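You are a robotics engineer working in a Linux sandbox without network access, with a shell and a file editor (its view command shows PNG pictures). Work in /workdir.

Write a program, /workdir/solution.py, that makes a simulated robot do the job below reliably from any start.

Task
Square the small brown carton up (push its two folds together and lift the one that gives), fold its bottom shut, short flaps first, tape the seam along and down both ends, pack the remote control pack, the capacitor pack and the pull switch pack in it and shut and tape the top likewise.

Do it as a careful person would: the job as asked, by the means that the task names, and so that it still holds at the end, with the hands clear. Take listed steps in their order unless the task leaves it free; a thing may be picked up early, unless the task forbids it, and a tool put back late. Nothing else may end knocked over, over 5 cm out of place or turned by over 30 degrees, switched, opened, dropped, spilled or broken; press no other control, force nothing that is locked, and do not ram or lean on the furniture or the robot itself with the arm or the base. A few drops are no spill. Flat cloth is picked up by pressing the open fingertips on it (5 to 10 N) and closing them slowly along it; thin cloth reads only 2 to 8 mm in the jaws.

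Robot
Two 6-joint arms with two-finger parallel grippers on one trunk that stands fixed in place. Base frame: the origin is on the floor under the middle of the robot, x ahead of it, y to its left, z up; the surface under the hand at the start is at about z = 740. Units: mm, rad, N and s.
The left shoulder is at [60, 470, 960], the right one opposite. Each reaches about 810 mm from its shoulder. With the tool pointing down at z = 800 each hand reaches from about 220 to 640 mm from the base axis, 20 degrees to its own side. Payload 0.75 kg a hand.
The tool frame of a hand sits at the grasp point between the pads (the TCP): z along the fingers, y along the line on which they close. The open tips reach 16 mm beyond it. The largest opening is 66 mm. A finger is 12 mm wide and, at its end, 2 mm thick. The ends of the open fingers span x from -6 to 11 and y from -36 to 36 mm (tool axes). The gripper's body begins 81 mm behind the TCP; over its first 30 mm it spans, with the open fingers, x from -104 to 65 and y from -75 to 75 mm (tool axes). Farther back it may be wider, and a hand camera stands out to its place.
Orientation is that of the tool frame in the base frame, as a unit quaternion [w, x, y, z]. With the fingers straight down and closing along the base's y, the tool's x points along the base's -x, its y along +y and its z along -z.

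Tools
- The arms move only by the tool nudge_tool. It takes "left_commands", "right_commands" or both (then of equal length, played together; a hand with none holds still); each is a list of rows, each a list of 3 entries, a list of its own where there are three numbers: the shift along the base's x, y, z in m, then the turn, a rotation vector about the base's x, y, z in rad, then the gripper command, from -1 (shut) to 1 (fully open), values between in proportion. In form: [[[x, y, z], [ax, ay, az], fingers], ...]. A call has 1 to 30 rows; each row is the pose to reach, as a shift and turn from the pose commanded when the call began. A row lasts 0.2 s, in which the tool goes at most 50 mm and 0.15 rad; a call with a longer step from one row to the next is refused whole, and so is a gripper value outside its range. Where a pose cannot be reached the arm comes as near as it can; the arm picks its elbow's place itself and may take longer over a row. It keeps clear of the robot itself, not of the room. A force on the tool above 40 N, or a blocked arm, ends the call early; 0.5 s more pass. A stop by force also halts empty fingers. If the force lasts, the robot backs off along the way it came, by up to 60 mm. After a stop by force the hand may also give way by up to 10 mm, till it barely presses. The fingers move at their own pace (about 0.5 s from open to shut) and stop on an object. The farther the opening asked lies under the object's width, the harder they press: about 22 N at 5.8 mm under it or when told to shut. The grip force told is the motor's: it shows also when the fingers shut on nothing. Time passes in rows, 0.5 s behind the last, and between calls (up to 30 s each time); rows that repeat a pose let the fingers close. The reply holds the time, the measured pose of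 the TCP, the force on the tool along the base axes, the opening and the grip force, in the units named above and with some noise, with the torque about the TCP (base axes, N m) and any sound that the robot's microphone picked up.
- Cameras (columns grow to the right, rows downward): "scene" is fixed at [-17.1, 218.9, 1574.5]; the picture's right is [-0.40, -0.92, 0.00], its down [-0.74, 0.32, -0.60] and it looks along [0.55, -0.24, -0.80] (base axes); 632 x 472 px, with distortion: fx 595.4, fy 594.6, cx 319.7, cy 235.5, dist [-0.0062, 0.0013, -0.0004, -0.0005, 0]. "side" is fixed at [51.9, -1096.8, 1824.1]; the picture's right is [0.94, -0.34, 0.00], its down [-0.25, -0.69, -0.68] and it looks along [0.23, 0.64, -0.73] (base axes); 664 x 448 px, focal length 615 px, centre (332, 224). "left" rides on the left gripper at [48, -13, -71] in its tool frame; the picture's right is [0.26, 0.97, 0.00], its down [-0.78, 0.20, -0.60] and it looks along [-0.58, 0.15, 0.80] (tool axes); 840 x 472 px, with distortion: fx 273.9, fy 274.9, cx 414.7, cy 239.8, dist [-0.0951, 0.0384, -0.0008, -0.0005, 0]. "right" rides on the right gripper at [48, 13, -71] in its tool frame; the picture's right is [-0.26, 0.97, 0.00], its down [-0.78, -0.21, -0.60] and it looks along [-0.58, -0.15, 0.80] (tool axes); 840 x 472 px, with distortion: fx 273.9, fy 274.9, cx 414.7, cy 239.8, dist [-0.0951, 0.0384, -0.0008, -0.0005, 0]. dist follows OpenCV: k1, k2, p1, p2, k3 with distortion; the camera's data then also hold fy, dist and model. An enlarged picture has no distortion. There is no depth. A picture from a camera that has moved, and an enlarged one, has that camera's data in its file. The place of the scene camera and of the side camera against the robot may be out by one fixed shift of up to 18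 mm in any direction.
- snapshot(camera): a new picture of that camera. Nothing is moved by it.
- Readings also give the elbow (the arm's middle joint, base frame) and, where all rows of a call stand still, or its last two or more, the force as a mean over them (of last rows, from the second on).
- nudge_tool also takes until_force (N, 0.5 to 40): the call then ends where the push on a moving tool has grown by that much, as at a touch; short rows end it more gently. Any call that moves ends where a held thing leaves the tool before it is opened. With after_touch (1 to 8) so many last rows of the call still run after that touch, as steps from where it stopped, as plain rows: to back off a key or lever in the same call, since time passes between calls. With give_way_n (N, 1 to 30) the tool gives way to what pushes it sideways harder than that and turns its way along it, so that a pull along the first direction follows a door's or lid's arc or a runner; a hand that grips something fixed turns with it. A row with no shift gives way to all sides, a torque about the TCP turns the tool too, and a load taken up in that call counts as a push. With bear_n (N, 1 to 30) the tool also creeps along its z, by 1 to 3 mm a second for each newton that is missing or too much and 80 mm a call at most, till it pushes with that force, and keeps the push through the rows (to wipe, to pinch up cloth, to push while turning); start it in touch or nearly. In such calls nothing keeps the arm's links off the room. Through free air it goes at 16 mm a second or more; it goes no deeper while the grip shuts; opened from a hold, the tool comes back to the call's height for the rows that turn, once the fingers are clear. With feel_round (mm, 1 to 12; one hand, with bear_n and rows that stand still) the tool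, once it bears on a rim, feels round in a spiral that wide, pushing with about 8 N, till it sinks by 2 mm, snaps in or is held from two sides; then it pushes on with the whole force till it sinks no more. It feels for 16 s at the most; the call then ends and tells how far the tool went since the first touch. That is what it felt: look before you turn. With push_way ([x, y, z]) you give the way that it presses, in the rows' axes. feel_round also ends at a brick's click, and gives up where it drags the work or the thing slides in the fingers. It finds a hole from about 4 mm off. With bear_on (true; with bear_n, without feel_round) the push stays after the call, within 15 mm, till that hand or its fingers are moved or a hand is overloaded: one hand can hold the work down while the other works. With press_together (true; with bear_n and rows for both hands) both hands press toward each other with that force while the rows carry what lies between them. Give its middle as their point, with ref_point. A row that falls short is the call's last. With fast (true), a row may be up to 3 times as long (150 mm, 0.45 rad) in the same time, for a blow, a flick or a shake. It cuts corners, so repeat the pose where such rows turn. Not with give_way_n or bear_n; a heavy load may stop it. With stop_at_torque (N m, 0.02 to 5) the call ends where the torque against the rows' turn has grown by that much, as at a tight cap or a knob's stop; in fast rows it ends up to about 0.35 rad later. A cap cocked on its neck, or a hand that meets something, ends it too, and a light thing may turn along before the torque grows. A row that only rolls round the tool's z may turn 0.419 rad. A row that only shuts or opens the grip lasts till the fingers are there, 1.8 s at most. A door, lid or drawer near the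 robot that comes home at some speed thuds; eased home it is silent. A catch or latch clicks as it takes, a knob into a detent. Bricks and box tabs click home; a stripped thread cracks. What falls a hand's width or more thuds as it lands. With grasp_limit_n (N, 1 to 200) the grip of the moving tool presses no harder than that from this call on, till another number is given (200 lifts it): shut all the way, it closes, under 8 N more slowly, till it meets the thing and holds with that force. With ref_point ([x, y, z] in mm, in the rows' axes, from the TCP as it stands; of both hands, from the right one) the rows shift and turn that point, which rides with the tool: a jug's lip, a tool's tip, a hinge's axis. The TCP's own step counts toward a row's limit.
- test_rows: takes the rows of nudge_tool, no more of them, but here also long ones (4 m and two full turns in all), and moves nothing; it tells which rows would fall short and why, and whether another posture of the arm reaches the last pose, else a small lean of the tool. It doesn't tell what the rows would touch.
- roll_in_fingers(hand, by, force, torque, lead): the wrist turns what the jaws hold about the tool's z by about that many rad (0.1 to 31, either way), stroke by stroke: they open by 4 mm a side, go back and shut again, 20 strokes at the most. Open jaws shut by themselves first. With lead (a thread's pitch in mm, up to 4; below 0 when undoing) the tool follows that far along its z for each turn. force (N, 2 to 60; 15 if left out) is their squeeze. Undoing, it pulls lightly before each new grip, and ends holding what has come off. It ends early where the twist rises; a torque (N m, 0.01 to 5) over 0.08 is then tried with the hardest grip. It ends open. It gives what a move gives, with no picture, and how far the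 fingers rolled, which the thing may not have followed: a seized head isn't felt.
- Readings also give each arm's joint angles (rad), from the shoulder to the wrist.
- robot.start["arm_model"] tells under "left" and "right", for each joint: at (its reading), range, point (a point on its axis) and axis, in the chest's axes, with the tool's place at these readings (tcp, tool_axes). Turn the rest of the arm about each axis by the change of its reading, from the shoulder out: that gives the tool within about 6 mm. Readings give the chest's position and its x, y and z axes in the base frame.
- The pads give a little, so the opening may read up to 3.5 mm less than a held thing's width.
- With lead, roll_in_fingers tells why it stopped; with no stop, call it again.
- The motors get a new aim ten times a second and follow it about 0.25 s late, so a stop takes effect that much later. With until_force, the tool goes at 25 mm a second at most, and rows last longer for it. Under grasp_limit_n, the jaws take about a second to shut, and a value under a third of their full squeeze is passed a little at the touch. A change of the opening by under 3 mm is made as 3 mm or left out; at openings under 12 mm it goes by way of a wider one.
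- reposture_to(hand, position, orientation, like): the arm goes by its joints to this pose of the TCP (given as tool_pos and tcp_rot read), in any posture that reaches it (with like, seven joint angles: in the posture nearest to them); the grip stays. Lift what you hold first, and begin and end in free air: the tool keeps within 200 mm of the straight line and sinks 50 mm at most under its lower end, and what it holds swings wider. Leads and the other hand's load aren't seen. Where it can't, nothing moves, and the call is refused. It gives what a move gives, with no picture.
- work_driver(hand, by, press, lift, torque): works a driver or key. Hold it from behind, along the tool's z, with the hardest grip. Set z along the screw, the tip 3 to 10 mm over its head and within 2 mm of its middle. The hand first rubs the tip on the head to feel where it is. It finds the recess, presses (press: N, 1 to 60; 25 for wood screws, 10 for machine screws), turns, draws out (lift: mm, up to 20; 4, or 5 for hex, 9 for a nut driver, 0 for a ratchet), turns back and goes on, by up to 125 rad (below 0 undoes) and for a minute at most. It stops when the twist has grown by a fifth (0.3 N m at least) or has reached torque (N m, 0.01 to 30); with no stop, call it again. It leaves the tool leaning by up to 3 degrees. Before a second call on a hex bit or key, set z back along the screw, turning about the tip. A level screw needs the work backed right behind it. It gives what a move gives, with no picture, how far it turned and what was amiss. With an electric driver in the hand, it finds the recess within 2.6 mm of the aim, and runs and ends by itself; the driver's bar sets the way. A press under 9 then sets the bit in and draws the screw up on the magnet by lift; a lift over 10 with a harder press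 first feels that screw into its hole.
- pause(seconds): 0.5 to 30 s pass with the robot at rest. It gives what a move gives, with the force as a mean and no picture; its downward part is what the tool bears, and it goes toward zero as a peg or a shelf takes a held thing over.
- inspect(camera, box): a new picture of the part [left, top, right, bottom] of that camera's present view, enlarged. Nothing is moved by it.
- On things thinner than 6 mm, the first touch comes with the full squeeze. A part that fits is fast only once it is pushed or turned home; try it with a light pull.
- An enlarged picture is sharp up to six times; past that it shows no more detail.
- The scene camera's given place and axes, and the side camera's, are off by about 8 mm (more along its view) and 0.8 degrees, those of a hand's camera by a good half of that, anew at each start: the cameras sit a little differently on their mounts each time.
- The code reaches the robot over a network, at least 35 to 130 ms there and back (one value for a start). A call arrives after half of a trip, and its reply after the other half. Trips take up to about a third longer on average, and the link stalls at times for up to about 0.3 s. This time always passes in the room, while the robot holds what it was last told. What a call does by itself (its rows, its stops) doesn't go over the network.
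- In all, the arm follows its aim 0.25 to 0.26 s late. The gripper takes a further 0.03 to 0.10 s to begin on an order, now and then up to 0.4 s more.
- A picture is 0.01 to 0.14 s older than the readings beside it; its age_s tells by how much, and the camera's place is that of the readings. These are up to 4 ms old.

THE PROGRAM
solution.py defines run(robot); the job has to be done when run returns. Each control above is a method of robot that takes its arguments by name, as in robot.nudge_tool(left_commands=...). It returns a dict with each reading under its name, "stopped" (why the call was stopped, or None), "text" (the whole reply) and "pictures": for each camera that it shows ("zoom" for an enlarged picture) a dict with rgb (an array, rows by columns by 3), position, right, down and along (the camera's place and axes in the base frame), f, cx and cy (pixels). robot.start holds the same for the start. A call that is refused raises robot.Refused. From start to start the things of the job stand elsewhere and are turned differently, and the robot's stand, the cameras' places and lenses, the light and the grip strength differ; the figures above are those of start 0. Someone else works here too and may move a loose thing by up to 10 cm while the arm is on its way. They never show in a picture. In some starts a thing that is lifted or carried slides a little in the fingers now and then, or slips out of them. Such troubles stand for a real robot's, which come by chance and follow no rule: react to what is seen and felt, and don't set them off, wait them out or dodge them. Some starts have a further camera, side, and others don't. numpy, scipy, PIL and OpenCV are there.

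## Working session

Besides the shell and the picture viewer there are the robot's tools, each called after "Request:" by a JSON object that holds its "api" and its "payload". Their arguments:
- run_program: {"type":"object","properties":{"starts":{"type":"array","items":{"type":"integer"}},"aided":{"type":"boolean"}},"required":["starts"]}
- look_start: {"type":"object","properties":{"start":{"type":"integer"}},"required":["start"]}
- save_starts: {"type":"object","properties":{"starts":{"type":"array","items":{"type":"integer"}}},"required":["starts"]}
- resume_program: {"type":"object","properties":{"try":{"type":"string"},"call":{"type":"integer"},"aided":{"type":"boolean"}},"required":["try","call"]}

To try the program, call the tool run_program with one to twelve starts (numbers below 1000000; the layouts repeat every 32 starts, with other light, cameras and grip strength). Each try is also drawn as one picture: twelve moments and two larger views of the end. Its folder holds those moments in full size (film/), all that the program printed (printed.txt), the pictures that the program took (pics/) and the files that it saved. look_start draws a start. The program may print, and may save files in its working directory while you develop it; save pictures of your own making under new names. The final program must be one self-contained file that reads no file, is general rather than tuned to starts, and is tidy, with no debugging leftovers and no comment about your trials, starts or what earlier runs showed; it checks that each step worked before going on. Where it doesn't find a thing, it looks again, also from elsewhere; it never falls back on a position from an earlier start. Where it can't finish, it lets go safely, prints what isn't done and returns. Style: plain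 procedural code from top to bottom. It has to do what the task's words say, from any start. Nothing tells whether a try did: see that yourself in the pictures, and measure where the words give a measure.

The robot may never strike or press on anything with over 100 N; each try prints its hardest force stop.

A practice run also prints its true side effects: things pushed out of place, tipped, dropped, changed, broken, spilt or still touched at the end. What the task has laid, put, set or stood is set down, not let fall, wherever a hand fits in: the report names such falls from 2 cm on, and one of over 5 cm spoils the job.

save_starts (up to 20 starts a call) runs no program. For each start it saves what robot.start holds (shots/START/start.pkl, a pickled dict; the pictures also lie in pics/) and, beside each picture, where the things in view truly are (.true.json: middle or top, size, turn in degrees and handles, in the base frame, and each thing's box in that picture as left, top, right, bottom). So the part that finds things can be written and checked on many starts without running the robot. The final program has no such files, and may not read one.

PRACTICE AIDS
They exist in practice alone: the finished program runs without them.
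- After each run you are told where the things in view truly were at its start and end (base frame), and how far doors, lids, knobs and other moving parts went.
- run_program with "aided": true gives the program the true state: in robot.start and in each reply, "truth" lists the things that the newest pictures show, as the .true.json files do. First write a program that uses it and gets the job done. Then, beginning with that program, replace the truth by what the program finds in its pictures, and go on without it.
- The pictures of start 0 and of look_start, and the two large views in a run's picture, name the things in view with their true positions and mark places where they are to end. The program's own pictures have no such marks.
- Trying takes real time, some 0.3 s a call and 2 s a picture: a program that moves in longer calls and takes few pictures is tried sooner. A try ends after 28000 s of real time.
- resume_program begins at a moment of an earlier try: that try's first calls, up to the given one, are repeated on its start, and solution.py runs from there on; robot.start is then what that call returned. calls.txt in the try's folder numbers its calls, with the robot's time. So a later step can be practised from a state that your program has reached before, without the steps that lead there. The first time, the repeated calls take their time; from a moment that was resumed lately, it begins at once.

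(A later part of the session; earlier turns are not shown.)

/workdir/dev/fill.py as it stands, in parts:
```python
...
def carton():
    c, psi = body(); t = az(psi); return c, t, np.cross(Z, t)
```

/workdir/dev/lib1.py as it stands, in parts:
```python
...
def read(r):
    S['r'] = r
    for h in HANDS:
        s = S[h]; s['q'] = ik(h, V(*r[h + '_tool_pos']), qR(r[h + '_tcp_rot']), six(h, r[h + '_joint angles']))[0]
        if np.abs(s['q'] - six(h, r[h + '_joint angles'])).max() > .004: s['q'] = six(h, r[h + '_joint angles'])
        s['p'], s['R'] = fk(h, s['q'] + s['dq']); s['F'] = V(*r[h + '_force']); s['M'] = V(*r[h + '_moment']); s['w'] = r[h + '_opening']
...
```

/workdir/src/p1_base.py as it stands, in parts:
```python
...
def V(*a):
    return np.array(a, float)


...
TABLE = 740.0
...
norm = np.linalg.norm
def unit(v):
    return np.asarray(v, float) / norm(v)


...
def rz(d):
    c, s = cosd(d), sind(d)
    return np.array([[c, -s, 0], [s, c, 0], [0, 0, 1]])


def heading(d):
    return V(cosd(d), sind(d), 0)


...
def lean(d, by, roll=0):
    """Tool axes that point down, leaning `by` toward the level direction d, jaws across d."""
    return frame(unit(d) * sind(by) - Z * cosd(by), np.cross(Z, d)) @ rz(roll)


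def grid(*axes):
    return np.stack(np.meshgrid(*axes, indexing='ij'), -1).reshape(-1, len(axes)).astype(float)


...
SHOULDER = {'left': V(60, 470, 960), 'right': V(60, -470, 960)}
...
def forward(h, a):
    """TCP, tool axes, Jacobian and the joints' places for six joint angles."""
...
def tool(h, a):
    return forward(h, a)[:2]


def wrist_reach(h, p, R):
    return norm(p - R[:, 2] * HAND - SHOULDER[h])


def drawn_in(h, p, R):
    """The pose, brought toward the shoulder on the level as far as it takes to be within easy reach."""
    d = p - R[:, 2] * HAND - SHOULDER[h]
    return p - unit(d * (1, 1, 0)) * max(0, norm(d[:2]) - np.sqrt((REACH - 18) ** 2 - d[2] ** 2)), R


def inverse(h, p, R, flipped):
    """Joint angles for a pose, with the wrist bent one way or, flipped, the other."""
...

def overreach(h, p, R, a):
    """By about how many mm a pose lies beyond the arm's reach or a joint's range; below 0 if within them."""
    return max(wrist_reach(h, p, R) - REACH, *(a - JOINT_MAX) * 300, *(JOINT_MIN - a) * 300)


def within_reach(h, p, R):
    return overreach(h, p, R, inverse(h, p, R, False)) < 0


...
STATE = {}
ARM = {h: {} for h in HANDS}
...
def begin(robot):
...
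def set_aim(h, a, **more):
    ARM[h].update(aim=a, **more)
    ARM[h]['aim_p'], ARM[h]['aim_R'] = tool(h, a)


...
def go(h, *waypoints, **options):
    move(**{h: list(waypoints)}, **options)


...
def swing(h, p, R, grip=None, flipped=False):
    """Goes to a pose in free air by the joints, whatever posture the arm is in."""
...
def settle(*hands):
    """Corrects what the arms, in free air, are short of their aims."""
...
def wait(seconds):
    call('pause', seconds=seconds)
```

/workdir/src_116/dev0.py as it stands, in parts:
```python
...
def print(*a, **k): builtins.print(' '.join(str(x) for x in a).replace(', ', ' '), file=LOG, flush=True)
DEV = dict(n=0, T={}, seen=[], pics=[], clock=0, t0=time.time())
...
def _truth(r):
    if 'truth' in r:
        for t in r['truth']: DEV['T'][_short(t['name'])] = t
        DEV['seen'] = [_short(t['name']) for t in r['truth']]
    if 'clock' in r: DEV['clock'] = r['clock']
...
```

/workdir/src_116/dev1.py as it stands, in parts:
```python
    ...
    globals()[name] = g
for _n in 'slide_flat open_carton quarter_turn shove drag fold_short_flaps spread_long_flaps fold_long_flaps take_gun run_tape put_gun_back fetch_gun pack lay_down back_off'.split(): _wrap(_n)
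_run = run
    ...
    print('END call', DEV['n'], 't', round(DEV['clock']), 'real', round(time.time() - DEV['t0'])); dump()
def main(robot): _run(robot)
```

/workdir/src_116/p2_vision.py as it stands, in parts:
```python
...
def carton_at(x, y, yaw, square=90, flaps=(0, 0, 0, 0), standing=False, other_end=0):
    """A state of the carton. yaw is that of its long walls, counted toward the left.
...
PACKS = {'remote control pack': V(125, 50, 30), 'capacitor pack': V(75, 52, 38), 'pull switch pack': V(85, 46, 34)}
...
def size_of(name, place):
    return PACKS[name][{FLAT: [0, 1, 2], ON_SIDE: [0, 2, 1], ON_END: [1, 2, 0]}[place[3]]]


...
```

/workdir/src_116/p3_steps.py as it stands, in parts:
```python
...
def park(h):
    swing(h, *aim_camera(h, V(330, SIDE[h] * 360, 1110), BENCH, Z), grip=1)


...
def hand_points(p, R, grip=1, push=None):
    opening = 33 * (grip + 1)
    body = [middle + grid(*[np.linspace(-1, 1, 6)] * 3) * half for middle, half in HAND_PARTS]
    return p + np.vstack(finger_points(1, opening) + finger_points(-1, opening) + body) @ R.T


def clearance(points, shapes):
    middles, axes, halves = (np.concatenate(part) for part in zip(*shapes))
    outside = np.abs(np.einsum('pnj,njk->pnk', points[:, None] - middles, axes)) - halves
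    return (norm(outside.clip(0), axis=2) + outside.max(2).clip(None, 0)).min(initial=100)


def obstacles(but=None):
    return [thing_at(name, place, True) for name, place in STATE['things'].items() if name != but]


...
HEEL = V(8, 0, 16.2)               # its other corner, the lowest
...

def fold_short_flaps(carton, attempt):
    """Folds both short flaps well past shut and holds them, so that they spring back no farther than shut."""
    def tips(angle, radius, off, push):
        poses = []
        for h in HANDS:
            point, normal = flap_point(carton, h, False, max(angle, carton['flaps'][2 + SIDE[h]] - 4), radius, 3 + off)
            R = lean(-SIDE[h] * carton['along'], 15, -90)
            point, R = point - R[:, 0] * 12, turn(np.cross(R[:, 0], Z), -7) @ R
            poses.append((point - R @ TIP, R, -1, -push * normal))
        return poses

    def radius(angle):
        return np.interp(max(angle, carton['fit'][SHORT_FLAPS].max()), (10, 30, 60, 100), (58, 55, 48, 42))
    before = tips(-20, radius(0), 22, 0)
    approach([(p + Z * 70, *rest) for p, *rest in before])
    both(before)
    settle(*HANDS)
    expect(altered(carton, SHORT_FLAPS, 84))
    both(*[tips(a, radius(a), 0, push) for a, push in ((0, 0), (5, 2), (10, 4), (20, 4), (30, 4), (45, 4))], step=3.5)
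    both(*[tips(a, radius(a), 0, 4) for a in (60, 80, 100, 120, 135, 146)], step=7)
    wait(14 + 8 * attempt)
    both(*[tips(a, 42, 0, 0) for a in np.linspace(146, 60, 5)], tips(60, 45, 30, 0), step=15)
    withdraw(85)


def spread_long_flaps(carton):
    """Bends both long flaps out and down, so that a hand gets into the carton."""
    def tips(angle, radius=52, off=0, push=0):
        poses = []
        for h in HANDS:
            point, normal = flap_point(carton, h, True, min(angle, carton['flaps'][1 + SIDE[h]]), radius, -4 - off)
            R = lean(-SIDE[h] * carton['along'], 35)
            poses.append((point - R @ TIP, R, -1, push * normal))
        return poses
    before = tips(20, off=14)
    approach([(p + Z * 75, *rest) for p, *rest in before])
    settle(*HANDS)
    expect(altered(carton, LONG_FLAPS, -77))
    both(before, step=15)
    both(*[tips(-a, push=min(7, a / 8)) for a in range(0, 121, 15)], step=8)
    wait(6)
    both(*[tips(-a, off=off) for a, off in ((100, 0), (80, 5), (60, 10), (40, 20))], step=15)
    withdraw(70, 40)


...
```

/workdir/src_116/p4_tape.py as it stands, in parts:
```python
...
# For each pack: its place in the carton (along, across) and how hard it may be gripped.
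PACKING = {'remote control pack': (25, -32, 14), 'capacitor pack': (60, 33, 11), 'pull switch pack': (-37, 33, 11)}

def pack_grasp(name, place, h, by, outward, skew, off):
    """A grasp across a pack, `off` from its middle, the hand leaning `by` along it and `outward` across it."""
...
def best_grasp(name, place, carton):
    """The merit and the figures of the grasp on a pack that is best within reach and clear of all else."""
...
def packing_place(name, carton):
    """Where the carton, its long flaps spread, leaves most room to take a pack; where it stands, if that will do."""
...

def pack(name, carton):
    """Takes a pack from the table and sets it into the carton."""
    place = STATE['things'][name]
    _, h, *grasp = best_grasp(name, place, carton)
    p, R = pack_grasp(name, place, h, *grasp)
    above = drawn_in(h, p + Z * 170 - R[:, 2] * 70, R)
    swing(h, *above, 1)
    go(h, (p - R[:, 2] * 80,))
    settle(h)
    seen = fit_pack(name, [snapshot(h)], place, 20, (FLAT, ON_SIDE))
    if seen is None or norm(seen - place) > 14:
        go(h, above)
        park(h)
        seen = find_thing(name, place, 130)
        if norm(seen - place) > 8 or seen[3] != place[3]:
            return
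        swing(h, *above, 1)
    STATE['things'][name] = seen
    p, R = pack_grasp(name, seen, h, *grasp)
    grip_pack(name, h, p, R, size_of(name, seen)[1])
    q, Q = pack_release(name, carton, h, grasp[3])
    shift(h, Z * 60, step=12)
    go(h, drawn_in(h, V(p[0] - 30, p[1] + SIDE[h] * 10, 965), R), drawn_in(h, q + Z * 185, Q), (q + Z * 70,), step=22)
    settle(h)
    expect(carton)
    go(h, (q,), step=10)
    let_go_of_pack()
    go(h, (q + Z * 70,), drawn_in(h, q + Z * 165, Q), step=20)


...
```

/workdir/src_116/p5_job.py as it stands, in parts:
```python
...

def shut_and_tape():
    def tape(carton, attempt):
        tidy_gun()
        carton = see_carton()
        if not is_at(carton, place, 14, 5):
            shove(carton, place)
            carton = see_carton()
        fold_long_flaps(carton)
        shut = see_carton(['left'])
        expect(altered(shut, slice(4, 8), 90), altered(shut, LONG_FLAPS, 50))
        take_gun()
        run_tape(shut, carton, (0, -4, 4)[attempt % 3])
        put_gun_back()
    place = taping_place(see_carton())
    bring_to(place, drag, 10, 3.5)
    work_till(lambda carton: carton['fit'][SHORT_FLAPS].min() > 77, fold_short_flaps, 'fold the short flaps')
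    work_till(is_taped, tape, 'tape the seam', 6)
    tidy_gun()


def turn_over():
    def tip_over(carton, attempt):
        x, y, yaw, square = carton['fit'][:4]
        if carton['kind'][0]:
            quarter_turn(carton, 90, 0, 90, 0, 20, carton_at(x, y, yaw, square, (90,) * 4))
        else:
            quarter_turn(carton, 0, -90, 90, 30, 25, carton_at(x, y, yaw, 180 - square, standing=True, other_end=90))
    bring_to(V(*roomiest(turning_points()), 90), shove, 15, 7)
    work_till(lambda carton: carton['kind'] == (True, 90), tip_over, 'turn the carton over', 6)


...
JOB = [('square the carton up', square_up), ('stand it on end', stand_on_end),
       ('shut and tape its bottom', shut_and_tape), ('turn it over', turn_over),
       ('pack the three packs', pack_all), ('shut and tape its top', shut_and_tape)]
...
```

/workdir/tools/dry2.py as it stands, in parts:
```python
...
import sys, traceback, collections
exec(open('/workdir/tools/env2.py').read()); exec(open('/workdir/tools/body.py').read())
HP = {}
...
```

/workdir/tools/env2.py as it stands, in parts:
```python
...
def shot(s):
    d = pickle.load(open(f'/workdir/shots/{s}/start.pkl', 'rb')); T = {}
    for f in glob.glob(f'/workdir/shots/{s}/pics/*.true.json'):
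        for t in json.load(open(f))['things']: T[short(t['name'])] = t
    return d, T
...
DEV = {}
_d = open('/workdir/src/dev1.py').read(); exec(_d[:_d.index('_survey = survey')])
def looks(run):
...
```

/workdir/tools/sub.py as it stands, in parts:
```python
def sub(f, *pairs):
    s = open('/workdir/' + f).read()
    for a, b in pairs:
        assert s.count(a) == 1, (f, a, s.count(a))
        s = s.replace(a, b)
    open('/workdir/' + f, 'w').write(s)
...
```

```bash
cd /workdir; cat > /tmp/e.py <<'E'
exec(open('/workdir/tools/sub.py').read())
sub('src/p4_tape.py',
('''def pack(name, carton):
    """Takes a pack from the table and sets it into the carton."""
    place = STATE['things'][name]
    _, h, *grasp = best_grasp(name, place, carton)
    p, R = pack_grasp(name, place, h, *grasp)
''','''def draw_nearer(name, carton, h):
    """Slides a pack that lies out of reach toward the robot, under the shut fingertips."""
    def merit(d):
        swept = [body + d * u for u in (.5, 1)] + [hand_points(p + d * u, R, -1) for u in (.5, 1)]
        room = clearance(np.vstack(swept), obstacles(name) + [carton['shape']])
        return min(room, 20) - max(0, norm((top + d - SHOULDER[h])[:2]) - 640) / 2 - norm(d) / 10
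    place = STATE['things'][name]
    size = size_of(name, place)
    top = V(*place[:2], TABLE + size[2])
    body = top + (grid(*[np.linspace(-.5, .5, 5)] * 2, [-.5]) * size) @ rz(place[2]).T
    out = unit((top - SHOULDER[h]) * (1, 1, 0))
    for by in (30, 40, 46, 52, 58):
        R = lean(out, by)
        p = top - out * size[1] / 6 - R @ HEEL
        if wrist_reach(h, p, R) < 575:
            break
    d = max(grid(range(-80, -19, 20), range(-60, 61, 20), [0]), key=merit)
    swing(h, *drawn_in(h, p + Z * 170 - out * 70, R), -1)
    go(h, (p + Z * 60 - out * 20,), (p + Z * 14,), step=20)
    settle(h)
    STATE['things'][name] = place + V(*d[:2], 0, 0)
    go(h, (p,), (p, None, None, -Z * 6), step=3, dwell=1)
    go(h, (p + d, None, None, -Z * 6), step=8, dwell=1)
    go(h, (p + d + Z * 15, None, None, O), drawn_in(h, p + d + Z * 180, R), step=15)
    park(h)
    find_thing(name, STATE['things'][name], 130)


def pack(name, carton):
    """Takes a pack from the table and sets it into the carton."""
    place = STATE['things'][name]
    _, h, *grasp = best_grasp(name, place, carton)
    p, R = pack_grasp(name, place, h, *grasp)
    if max(wrist_reach(h, p + Z * up, R) for up in (0, 60)) > 585:
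        return draw_nearer(name, carton, h)
'''))
sub('src/p3_steps.py',("wait(14 + 8 * attempt)","wait(14 + 5 * attempt)"))
sub('src/dev1.py',("pack lay_down back_off'","pack lay_down draw_nearer back_off'"))
E
python /tmp/e.py; cat > /tmp/g2.py <<'E'
exec(open('/workdir/tools/env2.py').read())
exec(open('/workdir/tools/body.py').read())
import sys
LOGW=[]
def land(h,a,**k):
    set_aim(h,a,**k); ARM[h].update(read=a,p=ARM[h]['aim_p'],R=ARM[h]['aim_R'])
def chk(h,a):
    p,R,J,pts=forward(h,a); q=hand_points(p,R,-1); W['room']=min(W['room'],clearance(q,obstacles(W['n'])+[W['c']['shape']])); W['tab']=min(W['tab'],q[:,2].min()-740); W['J5']=min(W['J5'],abs(np.degrees(a[4]))); W['reach']=max(W['reach'],wrist_reach(h,p,R)); W['elb']=min(W['elb'],pts[3][2])
def play(rows,**o):
    for h in rows:
        for a,g,push in rows[h]: chk(h,a)
        land(h,a,grip=g,push=push)
def reposture(h,a,trail):
    land(h,a,command=tool(h,a),trail=trail,trim=np.zeros(6),push=O); return {'stopped':None}
def find_thing(n,g,s): return g
class Rb: pass
rng=np.random.default_rng(0); W={}
for s in (0,4,11,18,19,20,21,22,17,3):
    d,T=shot(s); Rb.start=d; begin(Rb)
    for n in list(PACKS)[:2]:
      for k in range(3):
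        th={m:V(*T[m]['centre'][:2],T[m]['yaw'],0) for m in list(PACKS)[list(PACKS).index(n):]}
        th[n]+=V(*(heading(rng.uniform(-20,100))*rng.uniform(50,100))[:2],rng.uniform(-10,10),0); th[n][0]=min(th[n][0],T['remote control pack']['centre'][0]+60)
        STATE.update(things=th,edge=200); c=carton_at(362,0,90,90,(-77,0,-77,0),True,90)
        out='%d %s %s'%(s,n[:3],th[n][:3].astype(int))
        for it in range(3):
            c=carton_at(*packing_place(n,c),90,(-77,0,-77,0),True,90)
            m,h,*g=best_grasp(n,th[n],c); p,R=pack_grasp(n,th[n],h,*g); r=max(wrist_reach(h,p+d,R) for d in(O,Z*60))
            out+=' | %s m%.0f %s r%.0f'%(h[0],m,np.array(g).astype(int),r)
            if r<=585: break
            W.update(room=99,tab=99,J5=99,reach=0,elb=9999,n=n,c=c)
            try: draw_nearer(n,c,h)
            except RuntimeError as e: out+=' ERR '+str(e); break
            out+=' -> %s room%.0f tab%.0f J5 %.0f reach%.0f wz%.0f'%(th[n][:2].astype(int),W['room'],W['tab'],W['J5'],W['reach'],W['elb'])
        if it or 'ERR' in out: print(out)
E
python3 /tmp/g2.py
```

```text
Traceback (most recent call last):
  File "/tmp/g2.py", line 32, in <module>
    try: draw_nearer(n,c,h)
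         ~~~~~~~~~~~^^^^^^^
  File "/workdir/src/p4_tape.py", line 484, in draw_nearer
    park(h)
    ~~~~^^^
  File "/workdir/src/p3_steps.py", line 28, in park
    swing(h, *aim_camera(h, V(330, SIDE[h] * 360, 1110), BENCH, Z), grip=1)
              ~~~~~~~~~~^^^^^^^^^^^^^^^^^^^^^^^^^^^^^^^^^^^^^^^^^^
  File "/workdir/src/p3_steps.py", line 13, in aim_camera
    position, axes = ARM[h]['mount']
                     ~~~~~~^^^^^^^^^
KeyError: 'mount'
```

```bash
cd /workdir; sed -i 's/d,T=shot(s); Rb.start=d; begin(Rb)/d,T=shot(s); Rb.start=d; begin(Rb); [view_of(h,d["pictures"][h]) for h in HANDS]/' /tmp/g2.py; python3 /tmp/g2.py
```

```text
0 rem [680 -76 -91] | r m-12 [37 13 12 34] r604 -> [ 660 -136] room19 tab29 J5 3 reach563 wz909 | r m7 [37 13 12 10] r572
0 rem [ 705 -157  -73] | r m-29 [37 13 12 10] r643 -> [ 625 -177] room13 tab29 J5 2 reach560 wz926 | r m3 [22 13  0 22] r582
0 rem [697 -60 -81] | r m-34 [37 13 12 34] r648 -> [ 617 -120] room-2 tab27 J5 0 reach575 wz891 | r m8 [37  7 12 10] r573
4 rem [642  -1 -90] | r m-14 [37 13 12 34] r608 -> [562 -61] room-2 tab27 J5 0 reach565 wz891 | r m8 [37  0  0 34] r561
11 rem [ 667  100 -102] | l m-16 [37 13 12 10] r617 -> [647 160] room19 tab29 J5 18 reach570 wz941 | l m4 [37 13 12 10] r578
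11 rem [ 648  122 -101] | l m-2 [37 13 12 10] r590 -> [628 182] room22 tab29 J5 31 reach575 wz961 | l m8 [22 13 12 10] r563
18 rem [671 -90 -73] | r m-24 [37 13 12 10] r633 -> [ 631 -150] room9 tab29 J5 6 reach563 wz926 | r m2 [22 13 12 10] r584
18 rem [633 -50 -81] | r m-5 [37 13 12 34] r592 -> [573 -90] room-2 tab29 J5 13 reach570 wz941 | r m9 [30  7  0 22] r567
18 rem [670 -81 -81] | r m-17 [37 13 12 34] r615 -> [ 630 -141] room4 tab29 J5 6 reach567 wz926 | r m7 [30 13 12 10] r567
19 rem [ 713  -38 -109] | r m-22 [37 13 12 34] r624 ERR the right arm cannot reach [694. -52. 811.]
19 rem [713 -50 -99] | r m-25 [37 13 12 34] r631 ERR the right arm cannot reach [697. -61. 803.]
19 cap [ 681 -204  -77] | r m-8 [37 13 12 12] r601 -> [ 641 -204] room48 tab37 J5 32 reach567 wz969 | r m8 [22 13 12 12] r570
19 cap [ 698 -209  -78] | r m-14 [37 13 12 12] r613 -> [ 658 -249] room32 tab37 J5 13 reach548 wz949 | r m8 [22 13 12 12] r571
20 rem [683  56 -83] | l m-12 [37 13 12 34] r605 -> [603 116] room-2 tab27 J5 0 reach565 wz891 | l m10 [37  0  0 10] r570
20 cap [637 -42 -93] | r m-13 [37 13 12 12] r589 -> [ 597 -102] room-2 tab37 J5 6 reach561 wz934 | r m-9 [37  0  0 12] r576
20 cap [645 -21 -92] | r m-11 [37 13 12 12] r608 -> [585 -81] room-2 tab37 J5 1 reach566 wz917 | r m-16 [30  0 12 12] r569
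20 cap [674 -64 -79] | r m-24 [37 13 12 12] r634 -> [ 594 -124] room-2 tab37 J5 0 reach564 wz917 | r m-7 [37  0 12 12] r572
21 rem [689 -99 -81] | r m-22 [37 13 12 10] r629 -> [ 609 -139] room-0 tab29 J5 3 reach573 wz926 | r m9 [22 13  0 10] r570
21 rem [ 689 -101  -93] | r m-15 [30 13 12 22] r614 -> [ 609 -141] room-0 tab29 J5 2 reach572 wz926 | r m10 [30  7  0 10] r562
21 rem [653  -5 -75] | l m-11 [37 13 12 34] r602 -> [573  54] room-2 tab27 J5 0 reach578 wz891 | l m11 [30  0  0 10] r571
21 cap [ 689 -227  -66] | r m-18 [22 13 12 12] r624 -> [ 649 -227] room52 tab37 J5 31 reach565 wz969 | r m1 [22 13 12 12] r586 -> [ 629 -227] room47 tab37 J5 28 reach543 wz969 | r m8 [22 13 12 12] r566
22 rem [643   4 -78] | l m-5 [37 13 12 34] r590 -> [563  64] room-2 tab29 J5 0 reach574 wz909 | l m11 [30  0  0 10] r562
17 rem [659 -10 -86] | r m-22 [37 13 12 34] r624 -> [579 -70] room-2 tab27 J5 0 reach572 wz891 | r m9 [37  0 12 10] r567
17 rem [659 -78 -85] | r m-9 [37 13 12 10] r604 -> [579 -98] room-2 tab29 J5 3 reach559 wz926 | r m8 [22  7  0 34] r567
17 cap [ 635 -185  -55] | r m-7 [22 13 12 12] r601 -> [ 615 -185] room35 tab37 J5 29 reach548 wz969 | r m3 [22 13 12 12] r582
17 cap [ 659 -255  -61] | r m-5 [22 13 12 12] r598 -> [ 639 -255] room65 tab37 J5 28 reach542 wz969 | r m5 [22 13 12 12] r578
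3 rem [668 -37 -92] | r m-14 [37 13 12 34] r608 -> [588 -97] room-2 tab29 J5 0 reach575 wz909 | r m9 [37  0  0 22] r568
3 rem [668 -80 -90] | r m-6 [37 13 12 34] r592 -> [ 628 -140] room2 tab29 J5 6 reach565 wz926 | r m9 [30 13  0 10] r567
```

```bash
cd /workdir; python3 - <<'E'
s=open('src/p4_tape.py').read()
a=s.index('def draw_nearer'); b=s.index('def pack(name, carton)')
s=s[:a]+'''def draw_nearer(name, carton, h):
    """Slides a pack that lies out of reach toward the robot, under the shut fingertips."""
    def pose(d, press=0):
        for by in range(20, 65, 2):
            R = lean(out, by)
            if wrist_reach(h, tip + d - R @ HEEL, R) < 584:
                break
        return tip + d - R @ HEEL, R, -1, -Z * press

    def merit(d):
        room = clearance(np.vstack([body + d / 2, body + d, hand_points(*pose(d))]), obstacles(name) + [carton['shape']])
        return min(room, 20) - max(0, norm((top + d - SHOULDER[h])[:2]) - 640) / 2 - norm(d) / 10
    place = STATE['things'][name]
    size, axes = size_of(name, place), rz(place[2])
    top = V(*place[:2], TABLE + size[2])
    body = top + (grid(*[np.linspace(-.5, .5, 5)] * 2, [-.5]) * size) @ axes.T
    out = unit((top - SHOULDER[h]) * (1, 1, 0))
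    tip = top - axes @ (out @ axes * size) / 4
    pull = max(grid(range(-80, -19, 20), range(-60, 61, 20), [0]), key=merit)
    swing(h, *pose(Z * 170 - out * 60)[:3])
    go(h, pose(Z * 70 - out * 20), pose(Z * 14), step=20)
    settle(h)
    STATE['things'][name] = place + V(*pull[:2], 0, 0)
    go(h, pose(O), pose(O, 6), step=3, dwell=1)
    go(h, pose(pull / 2, 6), pose(pull, 6), step=8, dwell=1)
    go(h, pose(pull + Z * 15), pose(pull + Z * 180 - out * 40), step=15)
    park(h)
    find_thing(name, STATE['things'][name], 130)


'''+s[b:]
open('src/p4_tape.py','w').write(s)
E
python3 /tmp/g2.py; awk 'length>120' src/p*.py
```

```text
0 rem [680 -76 -91] | r m-12 [37 13 12 34] r604 -> [ 620 -136] room14 tab29 J5 28 reach584 wz936 | r m9 [22 13  0 10] r571
0 rem [ 705 -157  -73] | r m-29 [37 13 12 10] r643 -> [ 625 -157] room25 tab29 J5 37 reach584 wz949 | r m4 [22 13 12 10] r575
0 rem [697 -60 -81] | r m-34 [37 13 12 34] r648 -> [ 637 -120] room24 tab29 J5 20 reach584 wz915 | r m5 [37 13 12 22] r573
4 rem [642  -1 -90] | r m-14 [37 13 12 34] r608 -> [602 -61] room19 tab29 J5 23 reach580 wz926 | r m8 [37  7 12 10] r568
11 rem [ 667  100 -102] | l m-16 [37 13 12 10] r617 -> [607 160] room17 tab29 J5 39 reach582 wz953 | l m9 [22 13  0 10] r566
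11 rem [ 648  122 -101] | l m-2 [37 13 12 10] r590 -> [608 162] room19 tab29 J5 46 reach582 wz968 | l m9 [22 13  0 10] r565
18 rem [671 -90 -73] | r m-24 [37 13 12 10] r633 -> [ 631 -150] room29 tab29 J5 34 reach583 wz945 | r m2 [22 13 12 10] r584
18 rem [633 -50 -81] | r m-5 [37 13 12 34] r592 -> [573 -90] room-2 tab29 J5 38 reach580 wz953 | r m9 [30  7  0 22] r567
18 rem [670 -81 -81] | r m-17 [37 13 12 34] r615 -> [ 630 -141] room26 tab29 J5 34 reach582 wz945 | r m7 [30 13 12 10] r567
19 rem [ 713  -38 -109] | r m-22 [37 13 12 34] r624 ERR the right arm cannot reach [690. -65. 785.]
19 rem [713 -50 -99] | r m-25 [37 13 12 34] r631 -> [ 633 -110] room21 tab27 J5 9 reach583 wz891 | r m9 [30 13  0 10] r572
19 cap [ 681 -204  -77] | r m-8 [37 13 12 12] r601 -> [ 641 -204] room63 tab37 J5 50 reach583 wz978 | r m8 [22 13 12 12] r570
19 cap [ 698 -209  -78] | r m-14 [37 13 12 12] r613 -> [ 658 -249] room64 tab37 J5 47 reach582 wz972 | r m8 [22 13 12 12] r571
20 rem [683  56 -83] | l m-12 [37 13 12 34] r605 -> [623 116] room15 tab29 J5 23 reach584 wz926 | l m9 [37  0 12 10] r566
20 cap [637 -42 -93] | r m-13 [37 13 12 12] r589 -> [ 617 -102] room5 tab37 J5 38 reach584 wz957 | r m-1 [37  0 12 12] r572
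20 cap [645 -21 -92] | r m-11 [37 13 12 12] r608 -> [605 -81] room24 tab37 J5 26 reach584 wz939 | r m-8 [37  0 12 12] r572
20 cap [674 -64 -79] | r m-24 [37 13 12 12] r634 -> [ 634 -124] room26 tab37 J5 26 reach584 wz939 | r m1 [37 13 12 12] r574
21 rem [689 -99 -81] | r m-22 [37 13 12 10] r629 -> [ 629 -119] room21 tab29 J5 32 reach583 wz941 | r m4 [30 13 12 10] r573
21 rem [ 689 -101  -93] | r m-15 [30 13 12 22] r614 -> [ 629 -121] room23 tab29 J5 31 reach583 wz941 | r m9 [30  7 12 10] r572
21 rem [653  -5 -75] | l m-11 [37 13 12 34] r602 -> [613  54] room22 tab29 J5 22 reach582 wz920 | l m8 [37  0 12 10] r573
21 cap [ 689 -227  -66] | r m-18 [22 13 12 12] r624 -> [ 649 -227] room67 tab37 J5 49 reach583 wz978 | r m1 [22 13 12 12] r586 -> [ 629 -227] room61 tab37 J5 45 reach559 wz984 | r m8 [22 13 12 12] r566
22 rem [643   4 -78] | l m-5 [37 13 12 34] r590 -> [603  64] room19 tab29 J5 26 reach584 wz931 | l m9 [37  0 12 10] r564
17 rem [659 -10 -86] | r m-22 [37 13 12 34] r624 -> [579 -70] room-1 tab29 J5 22 reach583 wz920 | r m9 [37  0 12 10] r567
17 rem [659 -78 -85] | r m-9 [37 13 12 10] r604 -> [ 619 -118] room13 tab29 J5 36 reach582 wz949 | r m7 [22 13 12 22] r569
17 cap [ 635 -185  -55] | r m-7 [22 13 12 12] r601 -> [ 615 -185] room34 tab37 J5 46 reach564 wz984 | r m3 [22 13 12 12] r582
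17 cap [ 659 -255  -61] | r m-5 [22 13 12 12] r598 -> [ 639 -255] room78 tab37 J5 45 reach558 wz984 | r m5 [22 13 12 12] r578
3 rem [668 -37 -92] | r m-14 [37 13 12 34] r608 -> [628 -97] room13 tab29 J5 27 reach583 wz931 | r m8 [37  7 12 10] r570
3 rem [668 -80 -90] | r m-6 [37 13 12 34] r592 -> [ 628 -140] room23 tab29 J5 37 reach584 wz949 | r m9 [30 13  0 10] r567
        room = clearance(np.vstack([body + d / 2, body + d, hand_points(*pose(d))]), obstacles(name) + [carton['shape']])
```

```bash
cd /workdir; cat > /tmp/e.py <<'E'
exec(open('/workdir/tools/sub.py').read())
sub('src/p1_base.py',
('''def overreach(h, p, R, a):
    """By about how many mm a pose lies beyond the arm's reach or a joint's range; below 0 if within them."""
''','''def overreach(h, p, R, a=None):
    """By about how many mm a pose lies beyond the arm's reach or a joint's range; below 0 if within them."""
    a = inverse(h, p, R, False) if a is None else a
'''),
("return overreach(h, p, R, inverse(h, p, R, False)) < 0","return overreach(h, p, R) < 0"))
sub('src/p4_tape.py',
("""        for by in range(20, 65, 2):
            R = lean(out, by)
            if wrist_reach(h, tip + d - R @ HEEL, R) < 584:
                break
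        return tip + d - R @ HEEL, R, -1, -Z * press
""","""        leans = [lean(out, by) for by in range(20, 70, 2)]
        R = min(leans, key=lambda R: max(overreach(h, tip + d - R @ HEEL, R), -14))
        return tip + d - R @ HEEL, R, -1, -Z * press
"""),
("""        room = clearance(np.vstack([body + d / 2, body + d, hand_points(*pose(d))]), obstacles(name) + [carton['shape']])
""","""        room = clearance(np.vstack([body + d / 2, body + d, hand_points(*pose(d)), hand_points(*pose(d + Z * 50))]), others)
"""),
("""    place = STATE['things'][name]
    size, axes =""","""    place, others = STATE['things'][name], obstacles(name) + [carton['shape']]
    size, axes ="""),
("pose(pull + Z * 180 - out * 40)","pose(pull + Z * 180)"))
s=open('src/p4_tape.py').read()
s=s.replace("""        room = clearance(np.vstack([body + d / 2, body + d, hand_points(*pose(d)), hand_points(*pose(d + Z * 50))]), others)
""","""        hand = [hand_points(*pose(d + Z * up)) for up in (0, 40, 80)]
        room = clearance(np.vstack([body + d / 2, body + d, *hand]), others)
""")
open('src/p4_tape.py','w').write(s)
E
python /tmp/e.py; time python3 /tmp/g2.py | awk '{print}' | grep -E "ERR|room-|room[0-9] |^19"; grep -n within_reach src/p*.py | cut -c1-140; tools/b.sh src/dev1.py
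```

```text
18 rem [633 -50 -81] | r m-5 [37 13 12 34] r592 -> [573 -90] room-2 tab29 J5 38 reach581 wz953 | r m9 [30  7  0 22] r567
19 rem [ 713  -38 -109] | r m-22 [37 13 12 34] r624 -> [633 -98] room15 tab17 J5 0 reach584 wz872 | r m9 [30  7  0 22] r571
19 rem [713 -50 -99] | r m-25 [37 13 12 34] r631 -> [ 633 -110] room21 tab17 J5 1 reach584 wz872 | r m9 [30 13  0 10] r572
19 cap [ 681 -204  -77] | r m-8 [37 13 12 12] r601 -> [ 641 -204] room63 tab37 J5 50 reach583 wz978 | r m8 [22 13 12 12] r570
19 cap [ 698 -209  -78] | r m-14 [37 13 12 12] r613 -> [ 658 -249] room64 tab37 J5 47 reach582 wz972 | r m8 [22 13 12 12] r571
20 cap [637 -42 -93] | r m-13 [37 13 12 12] r589 -> [ 617 -102] room5 tab37 J5 38 reach584 wz957 | r m-1 [37  0 12 12] r572
17 rem [659 -10 -86] | r m-22 [37 13 12 34] r624 -> [579 -70] room-1 tab29 J5 22 reach583 wz920 | r m9 [37  0 12 10] r567
src/p1_base.py:153:def within_reach(h, p, R):
src/p4_tape.py:149:        if not all(within_reach('left', *pose) for pose in [*poses, drawn_in('left', poses[0][0] + Z * 170, R)]):
src/p4_tape.py:198:        if R[2, 2] > -.6 or not all(within_reach('left', *pose) for pose in sum(ways(grasp), [(p, R)])):
src/p4_tape.py:248:    while forward_by > 60 and not within_reach('left', *gun_pose(point - Z * 3, seam['along'], forward_by)):
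src/p4_tape.py:441:        too_far = max(0, wrist_reach(h, p + Z * 50, R) - 580) + 100 * (not within_reach(h, p, R))
ok
real	1m20.988s
user	1m20.034s
sys	0m0.460s
```

```bash
cd /workdir; cat > /tmp/e.py <<'E'
exec(open('/workdir/tools/sub.py').read())
sub('src/p4_tape.py',("range(20, 70, 2)","range(20, 64, 2)"),
("return min(room, 20) - max(0, norm((top + d","return 3 * min(room, 12) - max(0, norm((top + d"))
E
python /tmp/e.py
python3 - <<'E'
import re
s=open('/workdir/src/p3_steps.py').read()
a=s.index('def fold_short_flaps'); b=s.index('def spread_long_flaps')
f=s[a:b].replace('def fold_short_flaps','def weak_fold').replace('(60, 80, 100, 120, 135, 146)','(60, 80, 100, 115, 124)').replace('linspace(146,','linspace(124,')
t=open('/workdir/src/p5_job.py').read()
a=t.index('def shut_and_tape'); b=t.index('def turn_over')
g=t[a:b].replace('def shut_and_tape','def weak_shut').replace('> 77, fold_short_flaps','> 55, weak_fold')
open('/workdir/src/x11.py','w').write(f+g+'''
def main(robot):
    _truth(robot.start); c = DEV['T']['remote control pack']['centre']
    if c[0] < 590:
        JOB[2] = ('weak', weak_shut); del JOB[3:]
    _run(robot)
''')
E
tools/b.sh src/dev1.py src/x11.py
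```

```text
ok
```

Request:
{"api": "run_program", "payload": {"starts": [160,164,152,162], "aided": true}}

```text
start 160: the program ran to its end; ended at 1002 s after 529 calls; force stops 0; side effects: none; picture: runs/117_start160/film.png
truly, at the start (base frame, mm): small brown carton middle [415.0, 64.0, 742.0], turned -75.0 degrees; remote control pack middle [645.0, -129.0, 755.0], turned -82.0 degrees; small brown carton inside top [372.0, 52.0, 818.0], turned -75.0 degrees; capacitor pack middle [635.0, -303.0, 759.0], turned -115.0 degrees; pull switch pack middle [533.0, -262.0, 757.0], turned -92.0 degrees; small brown carton left bottom flap middle [324.0, 76.0, 748.0], turned to 0.0 degrees (shut 90.0, open 0.0); small brown carton left wall middle [406.0, 98.0, 748.0], turned to 2.0 degrees (shut 90.0, open 0.0); small brown carton front bottom flap middle [329.0, 41.0, 742.0], turned to 0.0 degrees (shut 90.0, open 0.0); small brown carton left top flap middle [488.0, 119.0, 748.0], turned to 0.0 degrees (shut 90.0, open 0.0); small brown carton front top flap middle [500.0, 87.0, 742.0], turned to 0.0 degrees (shut 90.0, open 0.0); small brown carton right bottom flap middle [380.0, -137.0, 744.0], turned to -0.0 degrees (shut 90.0, open 0.0); small brown carton back bottom flap middle [368.0, -104.0, 751.0], turned to 0.0 degrees (shut 90.0, open 0.0); small brown carton back wall middle [453.0, -81.0, 751.0], turned to 178.0 degrees (shut 90.0, open 0.0); small brown carton right wall middle [463.0, -115.0, 744.0], turned to 2.0 degrees (shut 90.0, open 0.0); small brown carton back top flap middle [539.0, -58.0, 751.0], turned to 0.0 degrees (shut 90.0, open 0.0); red tape gun middle [422.0, 311.0, 769.0], turned 9.0 degrees
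truly, at the end (base frame, mm): small brown carton middle [398.0, -48.0, 792.0], turned -139.0 degrees; remote control pack middle [387.0, 4.0, 762.0], turned -133.0 degrees; small brown carton inside top [347.0, 10.0, 748.0], turned -139.0 degrees; capacitor pack middle [369.0, 75.0, 766.0], turned -137.0 degrees; pull switch pack middle [300.0, 17.0, 764.0], turned -140.0 degrees; red tape gun middle [421.0, 310.0, 769.0], turned 9.0 degrees; small brown carton right top flap middle [290.0, -39.0, 839.0], turned to 90.0 degrees (shut 90.0, open 0.0); small brown carton left top flap middle [402.0, 57.0, 839.0], turned to 90.0 degrees (shut 90.0, open 0.0); small brown carton back top flap middle [320.0, 37.0, 843.0], turned to 90.2 degrees (shut 90.0, open 0.0); small brown carton front top flap middle [372.0, -19.0, 843.0], turned to 90.3 degrees (shut 90.0, open 0.0); small brown carton right wall middle [262.0, -65.0, 792.0], turned to 89.1 degrees (shut 90.0, open 0.0); small brown carton left wall middle [430.0, 83.0, 792.0], turned to 89.1 degrees (shut 90.0, open 0.0); small brown carton back wall middle [295.0, 66.0, 792.0], turned to 90.9 degrees (shut 90.0, open 0.0); small brown carton right bottom flap middle [290.0, -39.0, 745.0], turned to 89.7 degrees (shut 90.0, open 0.0); small brown carton left bottom flap middle [402.0, 57.0, 745.0], turned to 89.7 degrees (shut 90.0, open 0.0); small brown carton back bottom flap middle [320.0, 37.0, 742.0], turned to 90.0 degrees (shut 90.0, open 0.0)
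truly, parts that move: small brown carton left bottom flap turns from 90 (shut) to 0 (open) degrees: 0 at the start, -0.6 to 141.1 on the way, 89.7 at the end; small brown carton left wall turns from 90 (shut) to 0 (open) degrees: 2 at the start, 2 to 135 on the way, 89.1 at the end; small brown carton front bottom flap turns from 90 (shut) to 0 (open) degrees: 0 at the start, 0 to 90.4 on the way, 90 at the end; small brown carton left top flap turns from 90 (shut) to 0 (open) degrees: 0 at the start, -4 to 134.6 on the way, 90 at the end; small brown carton front top flap turns from 90 (shut) to 0 (open) degrees: 0 at the start, -133.8 to 90.4 on the way, 90.3 at the end; small brown carton right bottom flap turns from 90 (shut) to 0 (open) degrees: -0 at the start, -3.6 to 141.1 on the way, 89.7 at the end; small brown carton back bottom flap turns from 90 (shut) to 0 (open) degrees: 0 at the start, 0 to 90.4 on the way, 90 at the end; small brown carton back wall turns from 90 (shut) to 0 (open) degrees: 178 at the start, 45 to 178 on the way, 90.9 at the end

start 164: the program ran to its end; ended at 966 s after 521 calls; force stops 0; side effects: none; picture: runs/117_start164/film.png
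truly, at the start (base frame, mm): small brown carton middle [413.0, 74.0, 742.0], turned -87.0 degrees; remote control pack middle [602.0, -57.0, 755.0], turned -100.0 degrees; small brown carton inside top [368.0, 72.0, 818.0], turned -87.0 degrees; capacitor pack middle [609.0, -261.0, 759.0], turned -67.0 degrees; pull switch pack middle [466.0, -301.0, 757.0], turned -80.0 degrees; small brown carton right bottom flap middle [338.0, -115.0, 744.0], turned to -0.0 degrees (shut 90.0, open 0.0); small brown carton right wall middle [423.0, -111.0, 744.0], turned to 2.0 degrees (shut 90.0, open 0.0); small brown carton back bottom flap middle [332.0, -81.0, 751.0], turned to 0.0 degrees (shut 90.0, open 0.0); small brown carton back wall middle [421.0, -76.0, 751.0], turned to 178.0 degrees (shut 90.0, open 0.0); small brown carton right top flap middle [508.0, -106.0, 744.0], turned to -0.0 degrees (shut 90.0, open 0.0); small brown carton back top flap middle [510.0, -71.0, 751.0], turned to 0.0 degrees (shut 90.0, open 0.0); small brown carton left bottom flap middle [326.0, 104.0, 748.0], turned to 0.0 degrees (shut 90.0, open 0.0); small brown carton front bottom flap middle [324.0, 69.0, 742.0], turned to 0.0 degrees (shut 90.0, open 0.0); small brown carton left wall middle [411.0, 109.0, 748.0], turned to 2.0 degrees (shut 90.0, open 0.0); small brown carton front top flap middle [501.0, 79.0, 742.0], turned to 0.0 degrees (shut 90.0, open 0.0); small brown carton left top flap middle [496.0, 114.0, 748.0], turned to 0.0 degrees (shut 90.0, open 0.0)
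truly, at the end (base frame, mm): small brown carton middle [403.0, -54.0, 792.0], turned -139.0 degrees; remote control pack middle [395.0, -4.0, 762.0], turned -141.0 degrees; small brown carton inside top [353.0, 4.0, 748.0], turned -139.0 degrees; capacitor pack middle [373.0, 69.0, 766.0], turned -132.0 degrees; pull switch pack middle [302.0, 10.0, 764.0], turned -139.0 degrees; red tape gun middle [407.0, 313.0, 769.0], turned 16.0 degrees; small brown carton right top flap middle [296.0, -44.0, 839.0], turned to 90.0 degrees (shut 90.0, open 0.0); small brown carton left top flap middle [409.0, 51.0, 839.0], turned to 90.0 degrees (shut 90.0, open 0.0); small brown carton back top flap middle [326.0, 32.0, 843.0], turned to 90.3 degrees (shut 90.0, open 0.0); small brown carton front top flap middle [378.0, -25.0, 843.0], turned to 90.3 degrees (shut 90.0, open 0.0); small brown carton right wall middle [267.0, -69.0, 792.0], turned to 89.1 degrees (shut 90.0, open 0.0); small brown carton back wall middle [302.0, 61.0, 792.0], turned to 90.9 degrees (shut 90.0, open 0.0); small brown carton left wall middle [437.0, 76.0, 792.0], turned to 89.1 degrees (shut 90.0, open 0.0); small brown carton left bottom flap middle [409.0, 51.0, 745.0], turned to 89.7 degrees (shut 90.0, open 0.0); small brown carton right bottom flap middle [296.0, -44.0, 745.0], turned to 89.7 degrees (shut 90.0, open 0.0); small brown carton back bottom flap middle [326.0, 32.0, 742.0], turned to 90.0 degrees (shut 90.0, open 0.0)
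truly, parts that move: small brown carton right bottom flap turns from 90 (shut) to 0 (open) degrees: -0 at the start, -3.6 to 140.6 on the way, 89.7 at the end; small brown carton right wall turns from 90 (shut) to 0 (open) degrees: 2 at the start, 2 to 135 on the way, 89.1 at the end; small brown carton back bottom flap turns from 90 (shut) to 0 (open) degrees: 0 at the start, 0 to 90.4 on the way, 90 at the end; small brown carton back wall turns from 90 (shut) to 0 (open) degrees: 178 at the start, 45 to 178 on the way, 90.9 at the end; small brown carton right top flap turns from 90 (shut) to 0 (open) degrees: -0 at the start, -4.9 to 138.8 on the way, 90 at the end; small brown carton back top flap turns from 90 (shut) to 0 (open) degrees: 0 at the start, -130.5 to 90.3 on the way, 90.3 at the end; small brown carton left bottom flap turns from 90 (shut) to 0 (open) degrees: 0 at the start, 0 to 141.1 on the way, 89.7 at the end; small brown carton front bottom flap turns from 90 (shut) to 0 (open) degrees: 0 at the start, 0 to 90.4 on the way, 90 at the end

start 152: the program ran to its end; ended at 535 s after 291 calls; force stops 0; side effects: none; picture: runs/117_start152/film.png
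truly, at the start (base frame, mm): small brown carton middle [378.0, 115.0, 742.0], turned -90.0 degrees; remote control pack middle [573.0, -40.0, 755.0], turned -91.0 degrees; small brown carton inside top [333.0, 115.0, 818.0], turned -90.0 degrees; capacitor pack middle [573.0, -215.0, 759.0], turned -88.0 degrees; pull switch pack middle [483.0, -225.0, 757.0], turned -91.0 degrees; small brown carton left wall middle [378.0, 150.0, 748.0], turned to 2.0 degrees (shut 90.0, open 0.0); small brown carton left bottom flap middle [293.0, 150.0, 748.0], turned to 0.0 degrees (shut 90.0, open 0.0); small brown carton left top flap middle [463.0, 150.0, 748.0], turned to 0.0 degrees (shut 90.0, open 0.0); small brown carton front bottom flap middle [289.0, 115.0, 742.0], turned to 0.0 degrees (shut 90.0, open 0.0); small brown carton front top flap middle [467.0, 115.0, 742.0], turned to 0.0 degrees (shut 90.0, open 0.0); red tape gun middle [418.0, 355.0, 769.0], turned 10.0 degrees; small brown carton back bottom flap middle [289.0, -35.0, 751.0], turned to 0.0 degrees (shut 90.0, open 0.0); small brown carton back wall middle [378.0, -35.0, 751.0], turned to 178.0 degrees (shut 90.0, open 0.0); small brown carton back top flap middle [467.0, -35.0, 751.0], turned to 0.0 degrees (shut 90.0, open 0.0); carton leaflet middle [738.0, 60.0, 873.0], turned -90.0 degrees
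truly, at the end (base frame, mm): small brown carton middle [338.0, 110.0, 895.0], turned -40.0 degrees; remote control pack middle [573.0, -40.0, 755.0], turned -91.0 degrees; small brown carton inside top [366.0, 144.0, 819.0], turned -40.0 degrees; capacitor pack middle [573.0, -215.0, 759.0], turned -88.0 degrees; pull switch pack middle [483.0, -225.0, 757.0], turned -91.0 degrees; small brown carton front bottom flap middle [394.0, 178.0, 895.0], turned to 1.2 degrees (shut 90.0, open 0.0); small brown carton left bottom flap middle [317.0, 198.0, 820.0], turned to 77.5 degrees (shut 90.0, open 0.0); small brown carton left wall middle [253.0, 179.0, 818.0], turned to 87.9 degrees (shut 90.0, open 0.0); red tape gun middle [418.0, 355.0, 769.0], turned 10.0 degrees; small brown carton front top flap middle [281.0, 41.0, 896.0], turned to -0.7 degrees (shut 90.0, open 0.0); small brown carton left top flap middle [200.0, 113.0, 818.0], turned to 1.5 degrees (shut 90.0, open 0.0); small brown carton back bottom flap middle [398.0, 175.0, 743.0], turned to 2.4 degrees (shut 90.0, open 0.0); small brown carton right top flap middle [372.0, -29.0, 819.0], turned to 0.5 degrees (shut 90.0, open 0.0); small brown carton back wall middle [342.0, 106.0, 742.0], turned to 92.1 degrees (shut 90.0, open 0.0); small brown carton right wall middle [426.0, 37.0, 819.0], turned to 87.9 degrees (shut 90.0, open 0.0); small brown carton back top flap middle [285.0, 38.0, 746.0], turned to 6.7 degrees (shut 90.0, open 0.0)
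truly, parts that move: small brown carton left wall turns from 90 (shut) to 0 (open) degrees: 2 at the start, 2 to 135 on the way, 87.9 at the end; small brown carton left bottom flap turns from 90 (shut) to 0 (open) degrees: 0 at the start, -2.4 to 131.3 on the way, 77.5 at the end; small brown carton left top flap turns from 90 (shut) to 0 (open) degrees: 0 at the start, 0 to 2.4 on the way, 1.5 at the end; small brown carton front bottom flap turns from 90 (shut) to 0 (open) degrees: 0 at the start, -2.4 to 13 on the way, 1.2 at the end; small brown carton front top flap turns from 90 (shut) to 0 (open) degrees: 0 at the start, -3.1 to 7.3 on the way, -0.7 at the end; small brown carton back bottom flap turns from 90 (shut) to 0 (open) degrees: 0 at the start, -1.5 to 13.4 on the way, 2.4 at the end; small brown carton back wall turns from 90 (shut) to 0 (open) degrees: 178 at the start, 45 to 178 on the way, 92.1 at the end; small brown carton back top flap turns from 90 (shut) to 0 (open) degrees: 0 at the start, 0 to 18.6 on the way, 6.7 at the end

start 162: the program ran to its end; ended at 437 s after 233 calls; force stops 0; side effects: none; picture: runs/117_start162/film.png
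truly, at the start (base frame, mm): remote control pack middle [560.0, -170.0, 755.0], turned -112.0 degrees; small brown carton inside top [349.0, 31.0, 818.0], turned -92.0 degrees; capacitor pack middle [584.0, -300.0, 759.0], turned -99.0 degrees; pull switch pack middle [496.0, -300.0, 757.0], turned -83.0 degrees; small brown carton left bottom flap middle [310.0, 68.0, 748.0], turned to 0.0 degrees (shut 90.0, open 0.0); small brown carton left wall middle [395.0, 64.0, 748.0], turned to 2.0 degrees (shut 90.0, open 0.0); small brown carton front bottom flap middle [304.0, 33.0, 742.0], turned to 0.0 degrees (shut 90.0, open 0.0); small brown carton left top flap middle [480.0, 61.0, 748.0], turned to 0.0 degrees (shut 90.0, open 0.0); small brown carton front top flap middle [482.0, 26.0, 742.0], turned to 0.0 degrees (shut 90.0, open 0.0); small brown carton back bottom flap middle [298.0, -117.0, 751.0], turned to 0.0 degrees (shut 90.0, open 0.0); small brown carton back wall middle [387.0, -120.0, 751.0], turned to 178.0 degrees (shut 90.0, open 0.0); red tape gun middle [404.0, 278.0, 769.0], turned 25.0 degrees; small brown carton back top flap middle [475.0, -124.0, 751.0], turned to 0.0 degrees (shut 90.0, open 0.0); small brown carton right top flap middle [470.0, -159.0, 744.0], turned to -0.0 degrees (shut 90.0, open 0.0)
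truly, at the end (base frame, mm): small brown carton middle [369.0, 57.0, 895.0], turned -51.0 degrees; remote control pack middle [560.0, -170.0, 755.0], turned -112.0 degrees; capacitor pack middle [584.0, -300.0, 759.0], turned -99.0 degrees; pull switch pack middle [496.0, -300.0, 757.0], turned -83.0 degrees; small brown carton front bottom flap middle [438.0, 113.0, 895.0], turned to 1.0 degrees (shut 90.0, open 0.0); small brown carton left bottom flap middle [368.0, 148.0, 820.0], turned to 76.2 degrees (shut 90.0, open 0.0); red tape gun middle [404.0, 278.0, 769.0], turned 24.0 degrees; small brown carton left wall middle [301.0, 142.0, 818.0], turned to 87.6 degrees (shut 90.0, open 0.0); small brown carton right top flap middle [375.0, -85.0, 819.0], turned to 0.6 degrees (shut 90.0, open 0.0); small brown carton left top flap middle [235.0, 88.0, 818.0], turned to 1.0 degrees (shut 90.0, open 0.0); small brown carton front top flap middle [300.0, 1.0, 895.0], turned to 0.4 degrees (shut 90.0, open 0.0); small brown carton right wall middle [442.0, -32.0, 819.0], turned to 87.6 degrees (shut 90.0, open 0.0); small brown carton back bottom flap middle [442.0, 108.0, 742.0], turned to 0.5 degrees (shut 90.0, open 0.0); small brown carton right bottom flap middle [461.0, 32.0, 817.0], turned to 76.7 degrees (shut 90.0, open 0.0); small brown carton back wall middle [373.0, 52.0, 742.0], turned to 92.4 degrees (shut 90.0, open 0.0); teal t-shirt middle [430.0, 630.0, 762.0], its own corners (two of the hem, then the upper outer ends) [[379.0, 607.0, 743.0], [434.0, 636.0, 742.0], [462.0, 568.0, 741.0], [386.0, 745.0, 741.0]], the middle of its top edge [475.0, 665.0, 742.0], 22% lying open
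truly, parts that move: small brown carton left bottom flap turns from 90 (shut) to 0 (open) degrees: 0 at the start, -0.2 to 129.5 on the way, 76.2 at the end; small brown carton left wall turns from 90 (shut) to 0 (open) degrees: 2 at the start, 2 to 135 on the way, 87.6 at the end; small brown carton front bottom flap turns from 90 (shut) to 0 (open) degrees: 0 at the start, -2.7 to 12.3 on the way, 1 at the end; small brown carton left top flap turns from 90 (shut) to 0 (open) degrees: 0 at the start, 0 to 2.3 on the way, 1 at the end; small brown carton front top flap turns from 90 (shut) to 0 (open) degrees: 0 at the start, -2.8 to 0.6 on the way, 0.4 at the end; small brown carton back bottom flap turns from 90 (shut) to 0 (open) degrees: 0 at the start, -1 to 11.9 on the way, 0.5 at the end; small brown carton back wall turns from 90 (shut) to 0 (open) degrees: 178 at the start, 45 to 178 on the way, 92.4 at the end; small brown carton back top flap turns from 90 (shut) to 0 (open) degrees: 0 at the start, 0 to 18.5 on the way, 6.5 at the end
```

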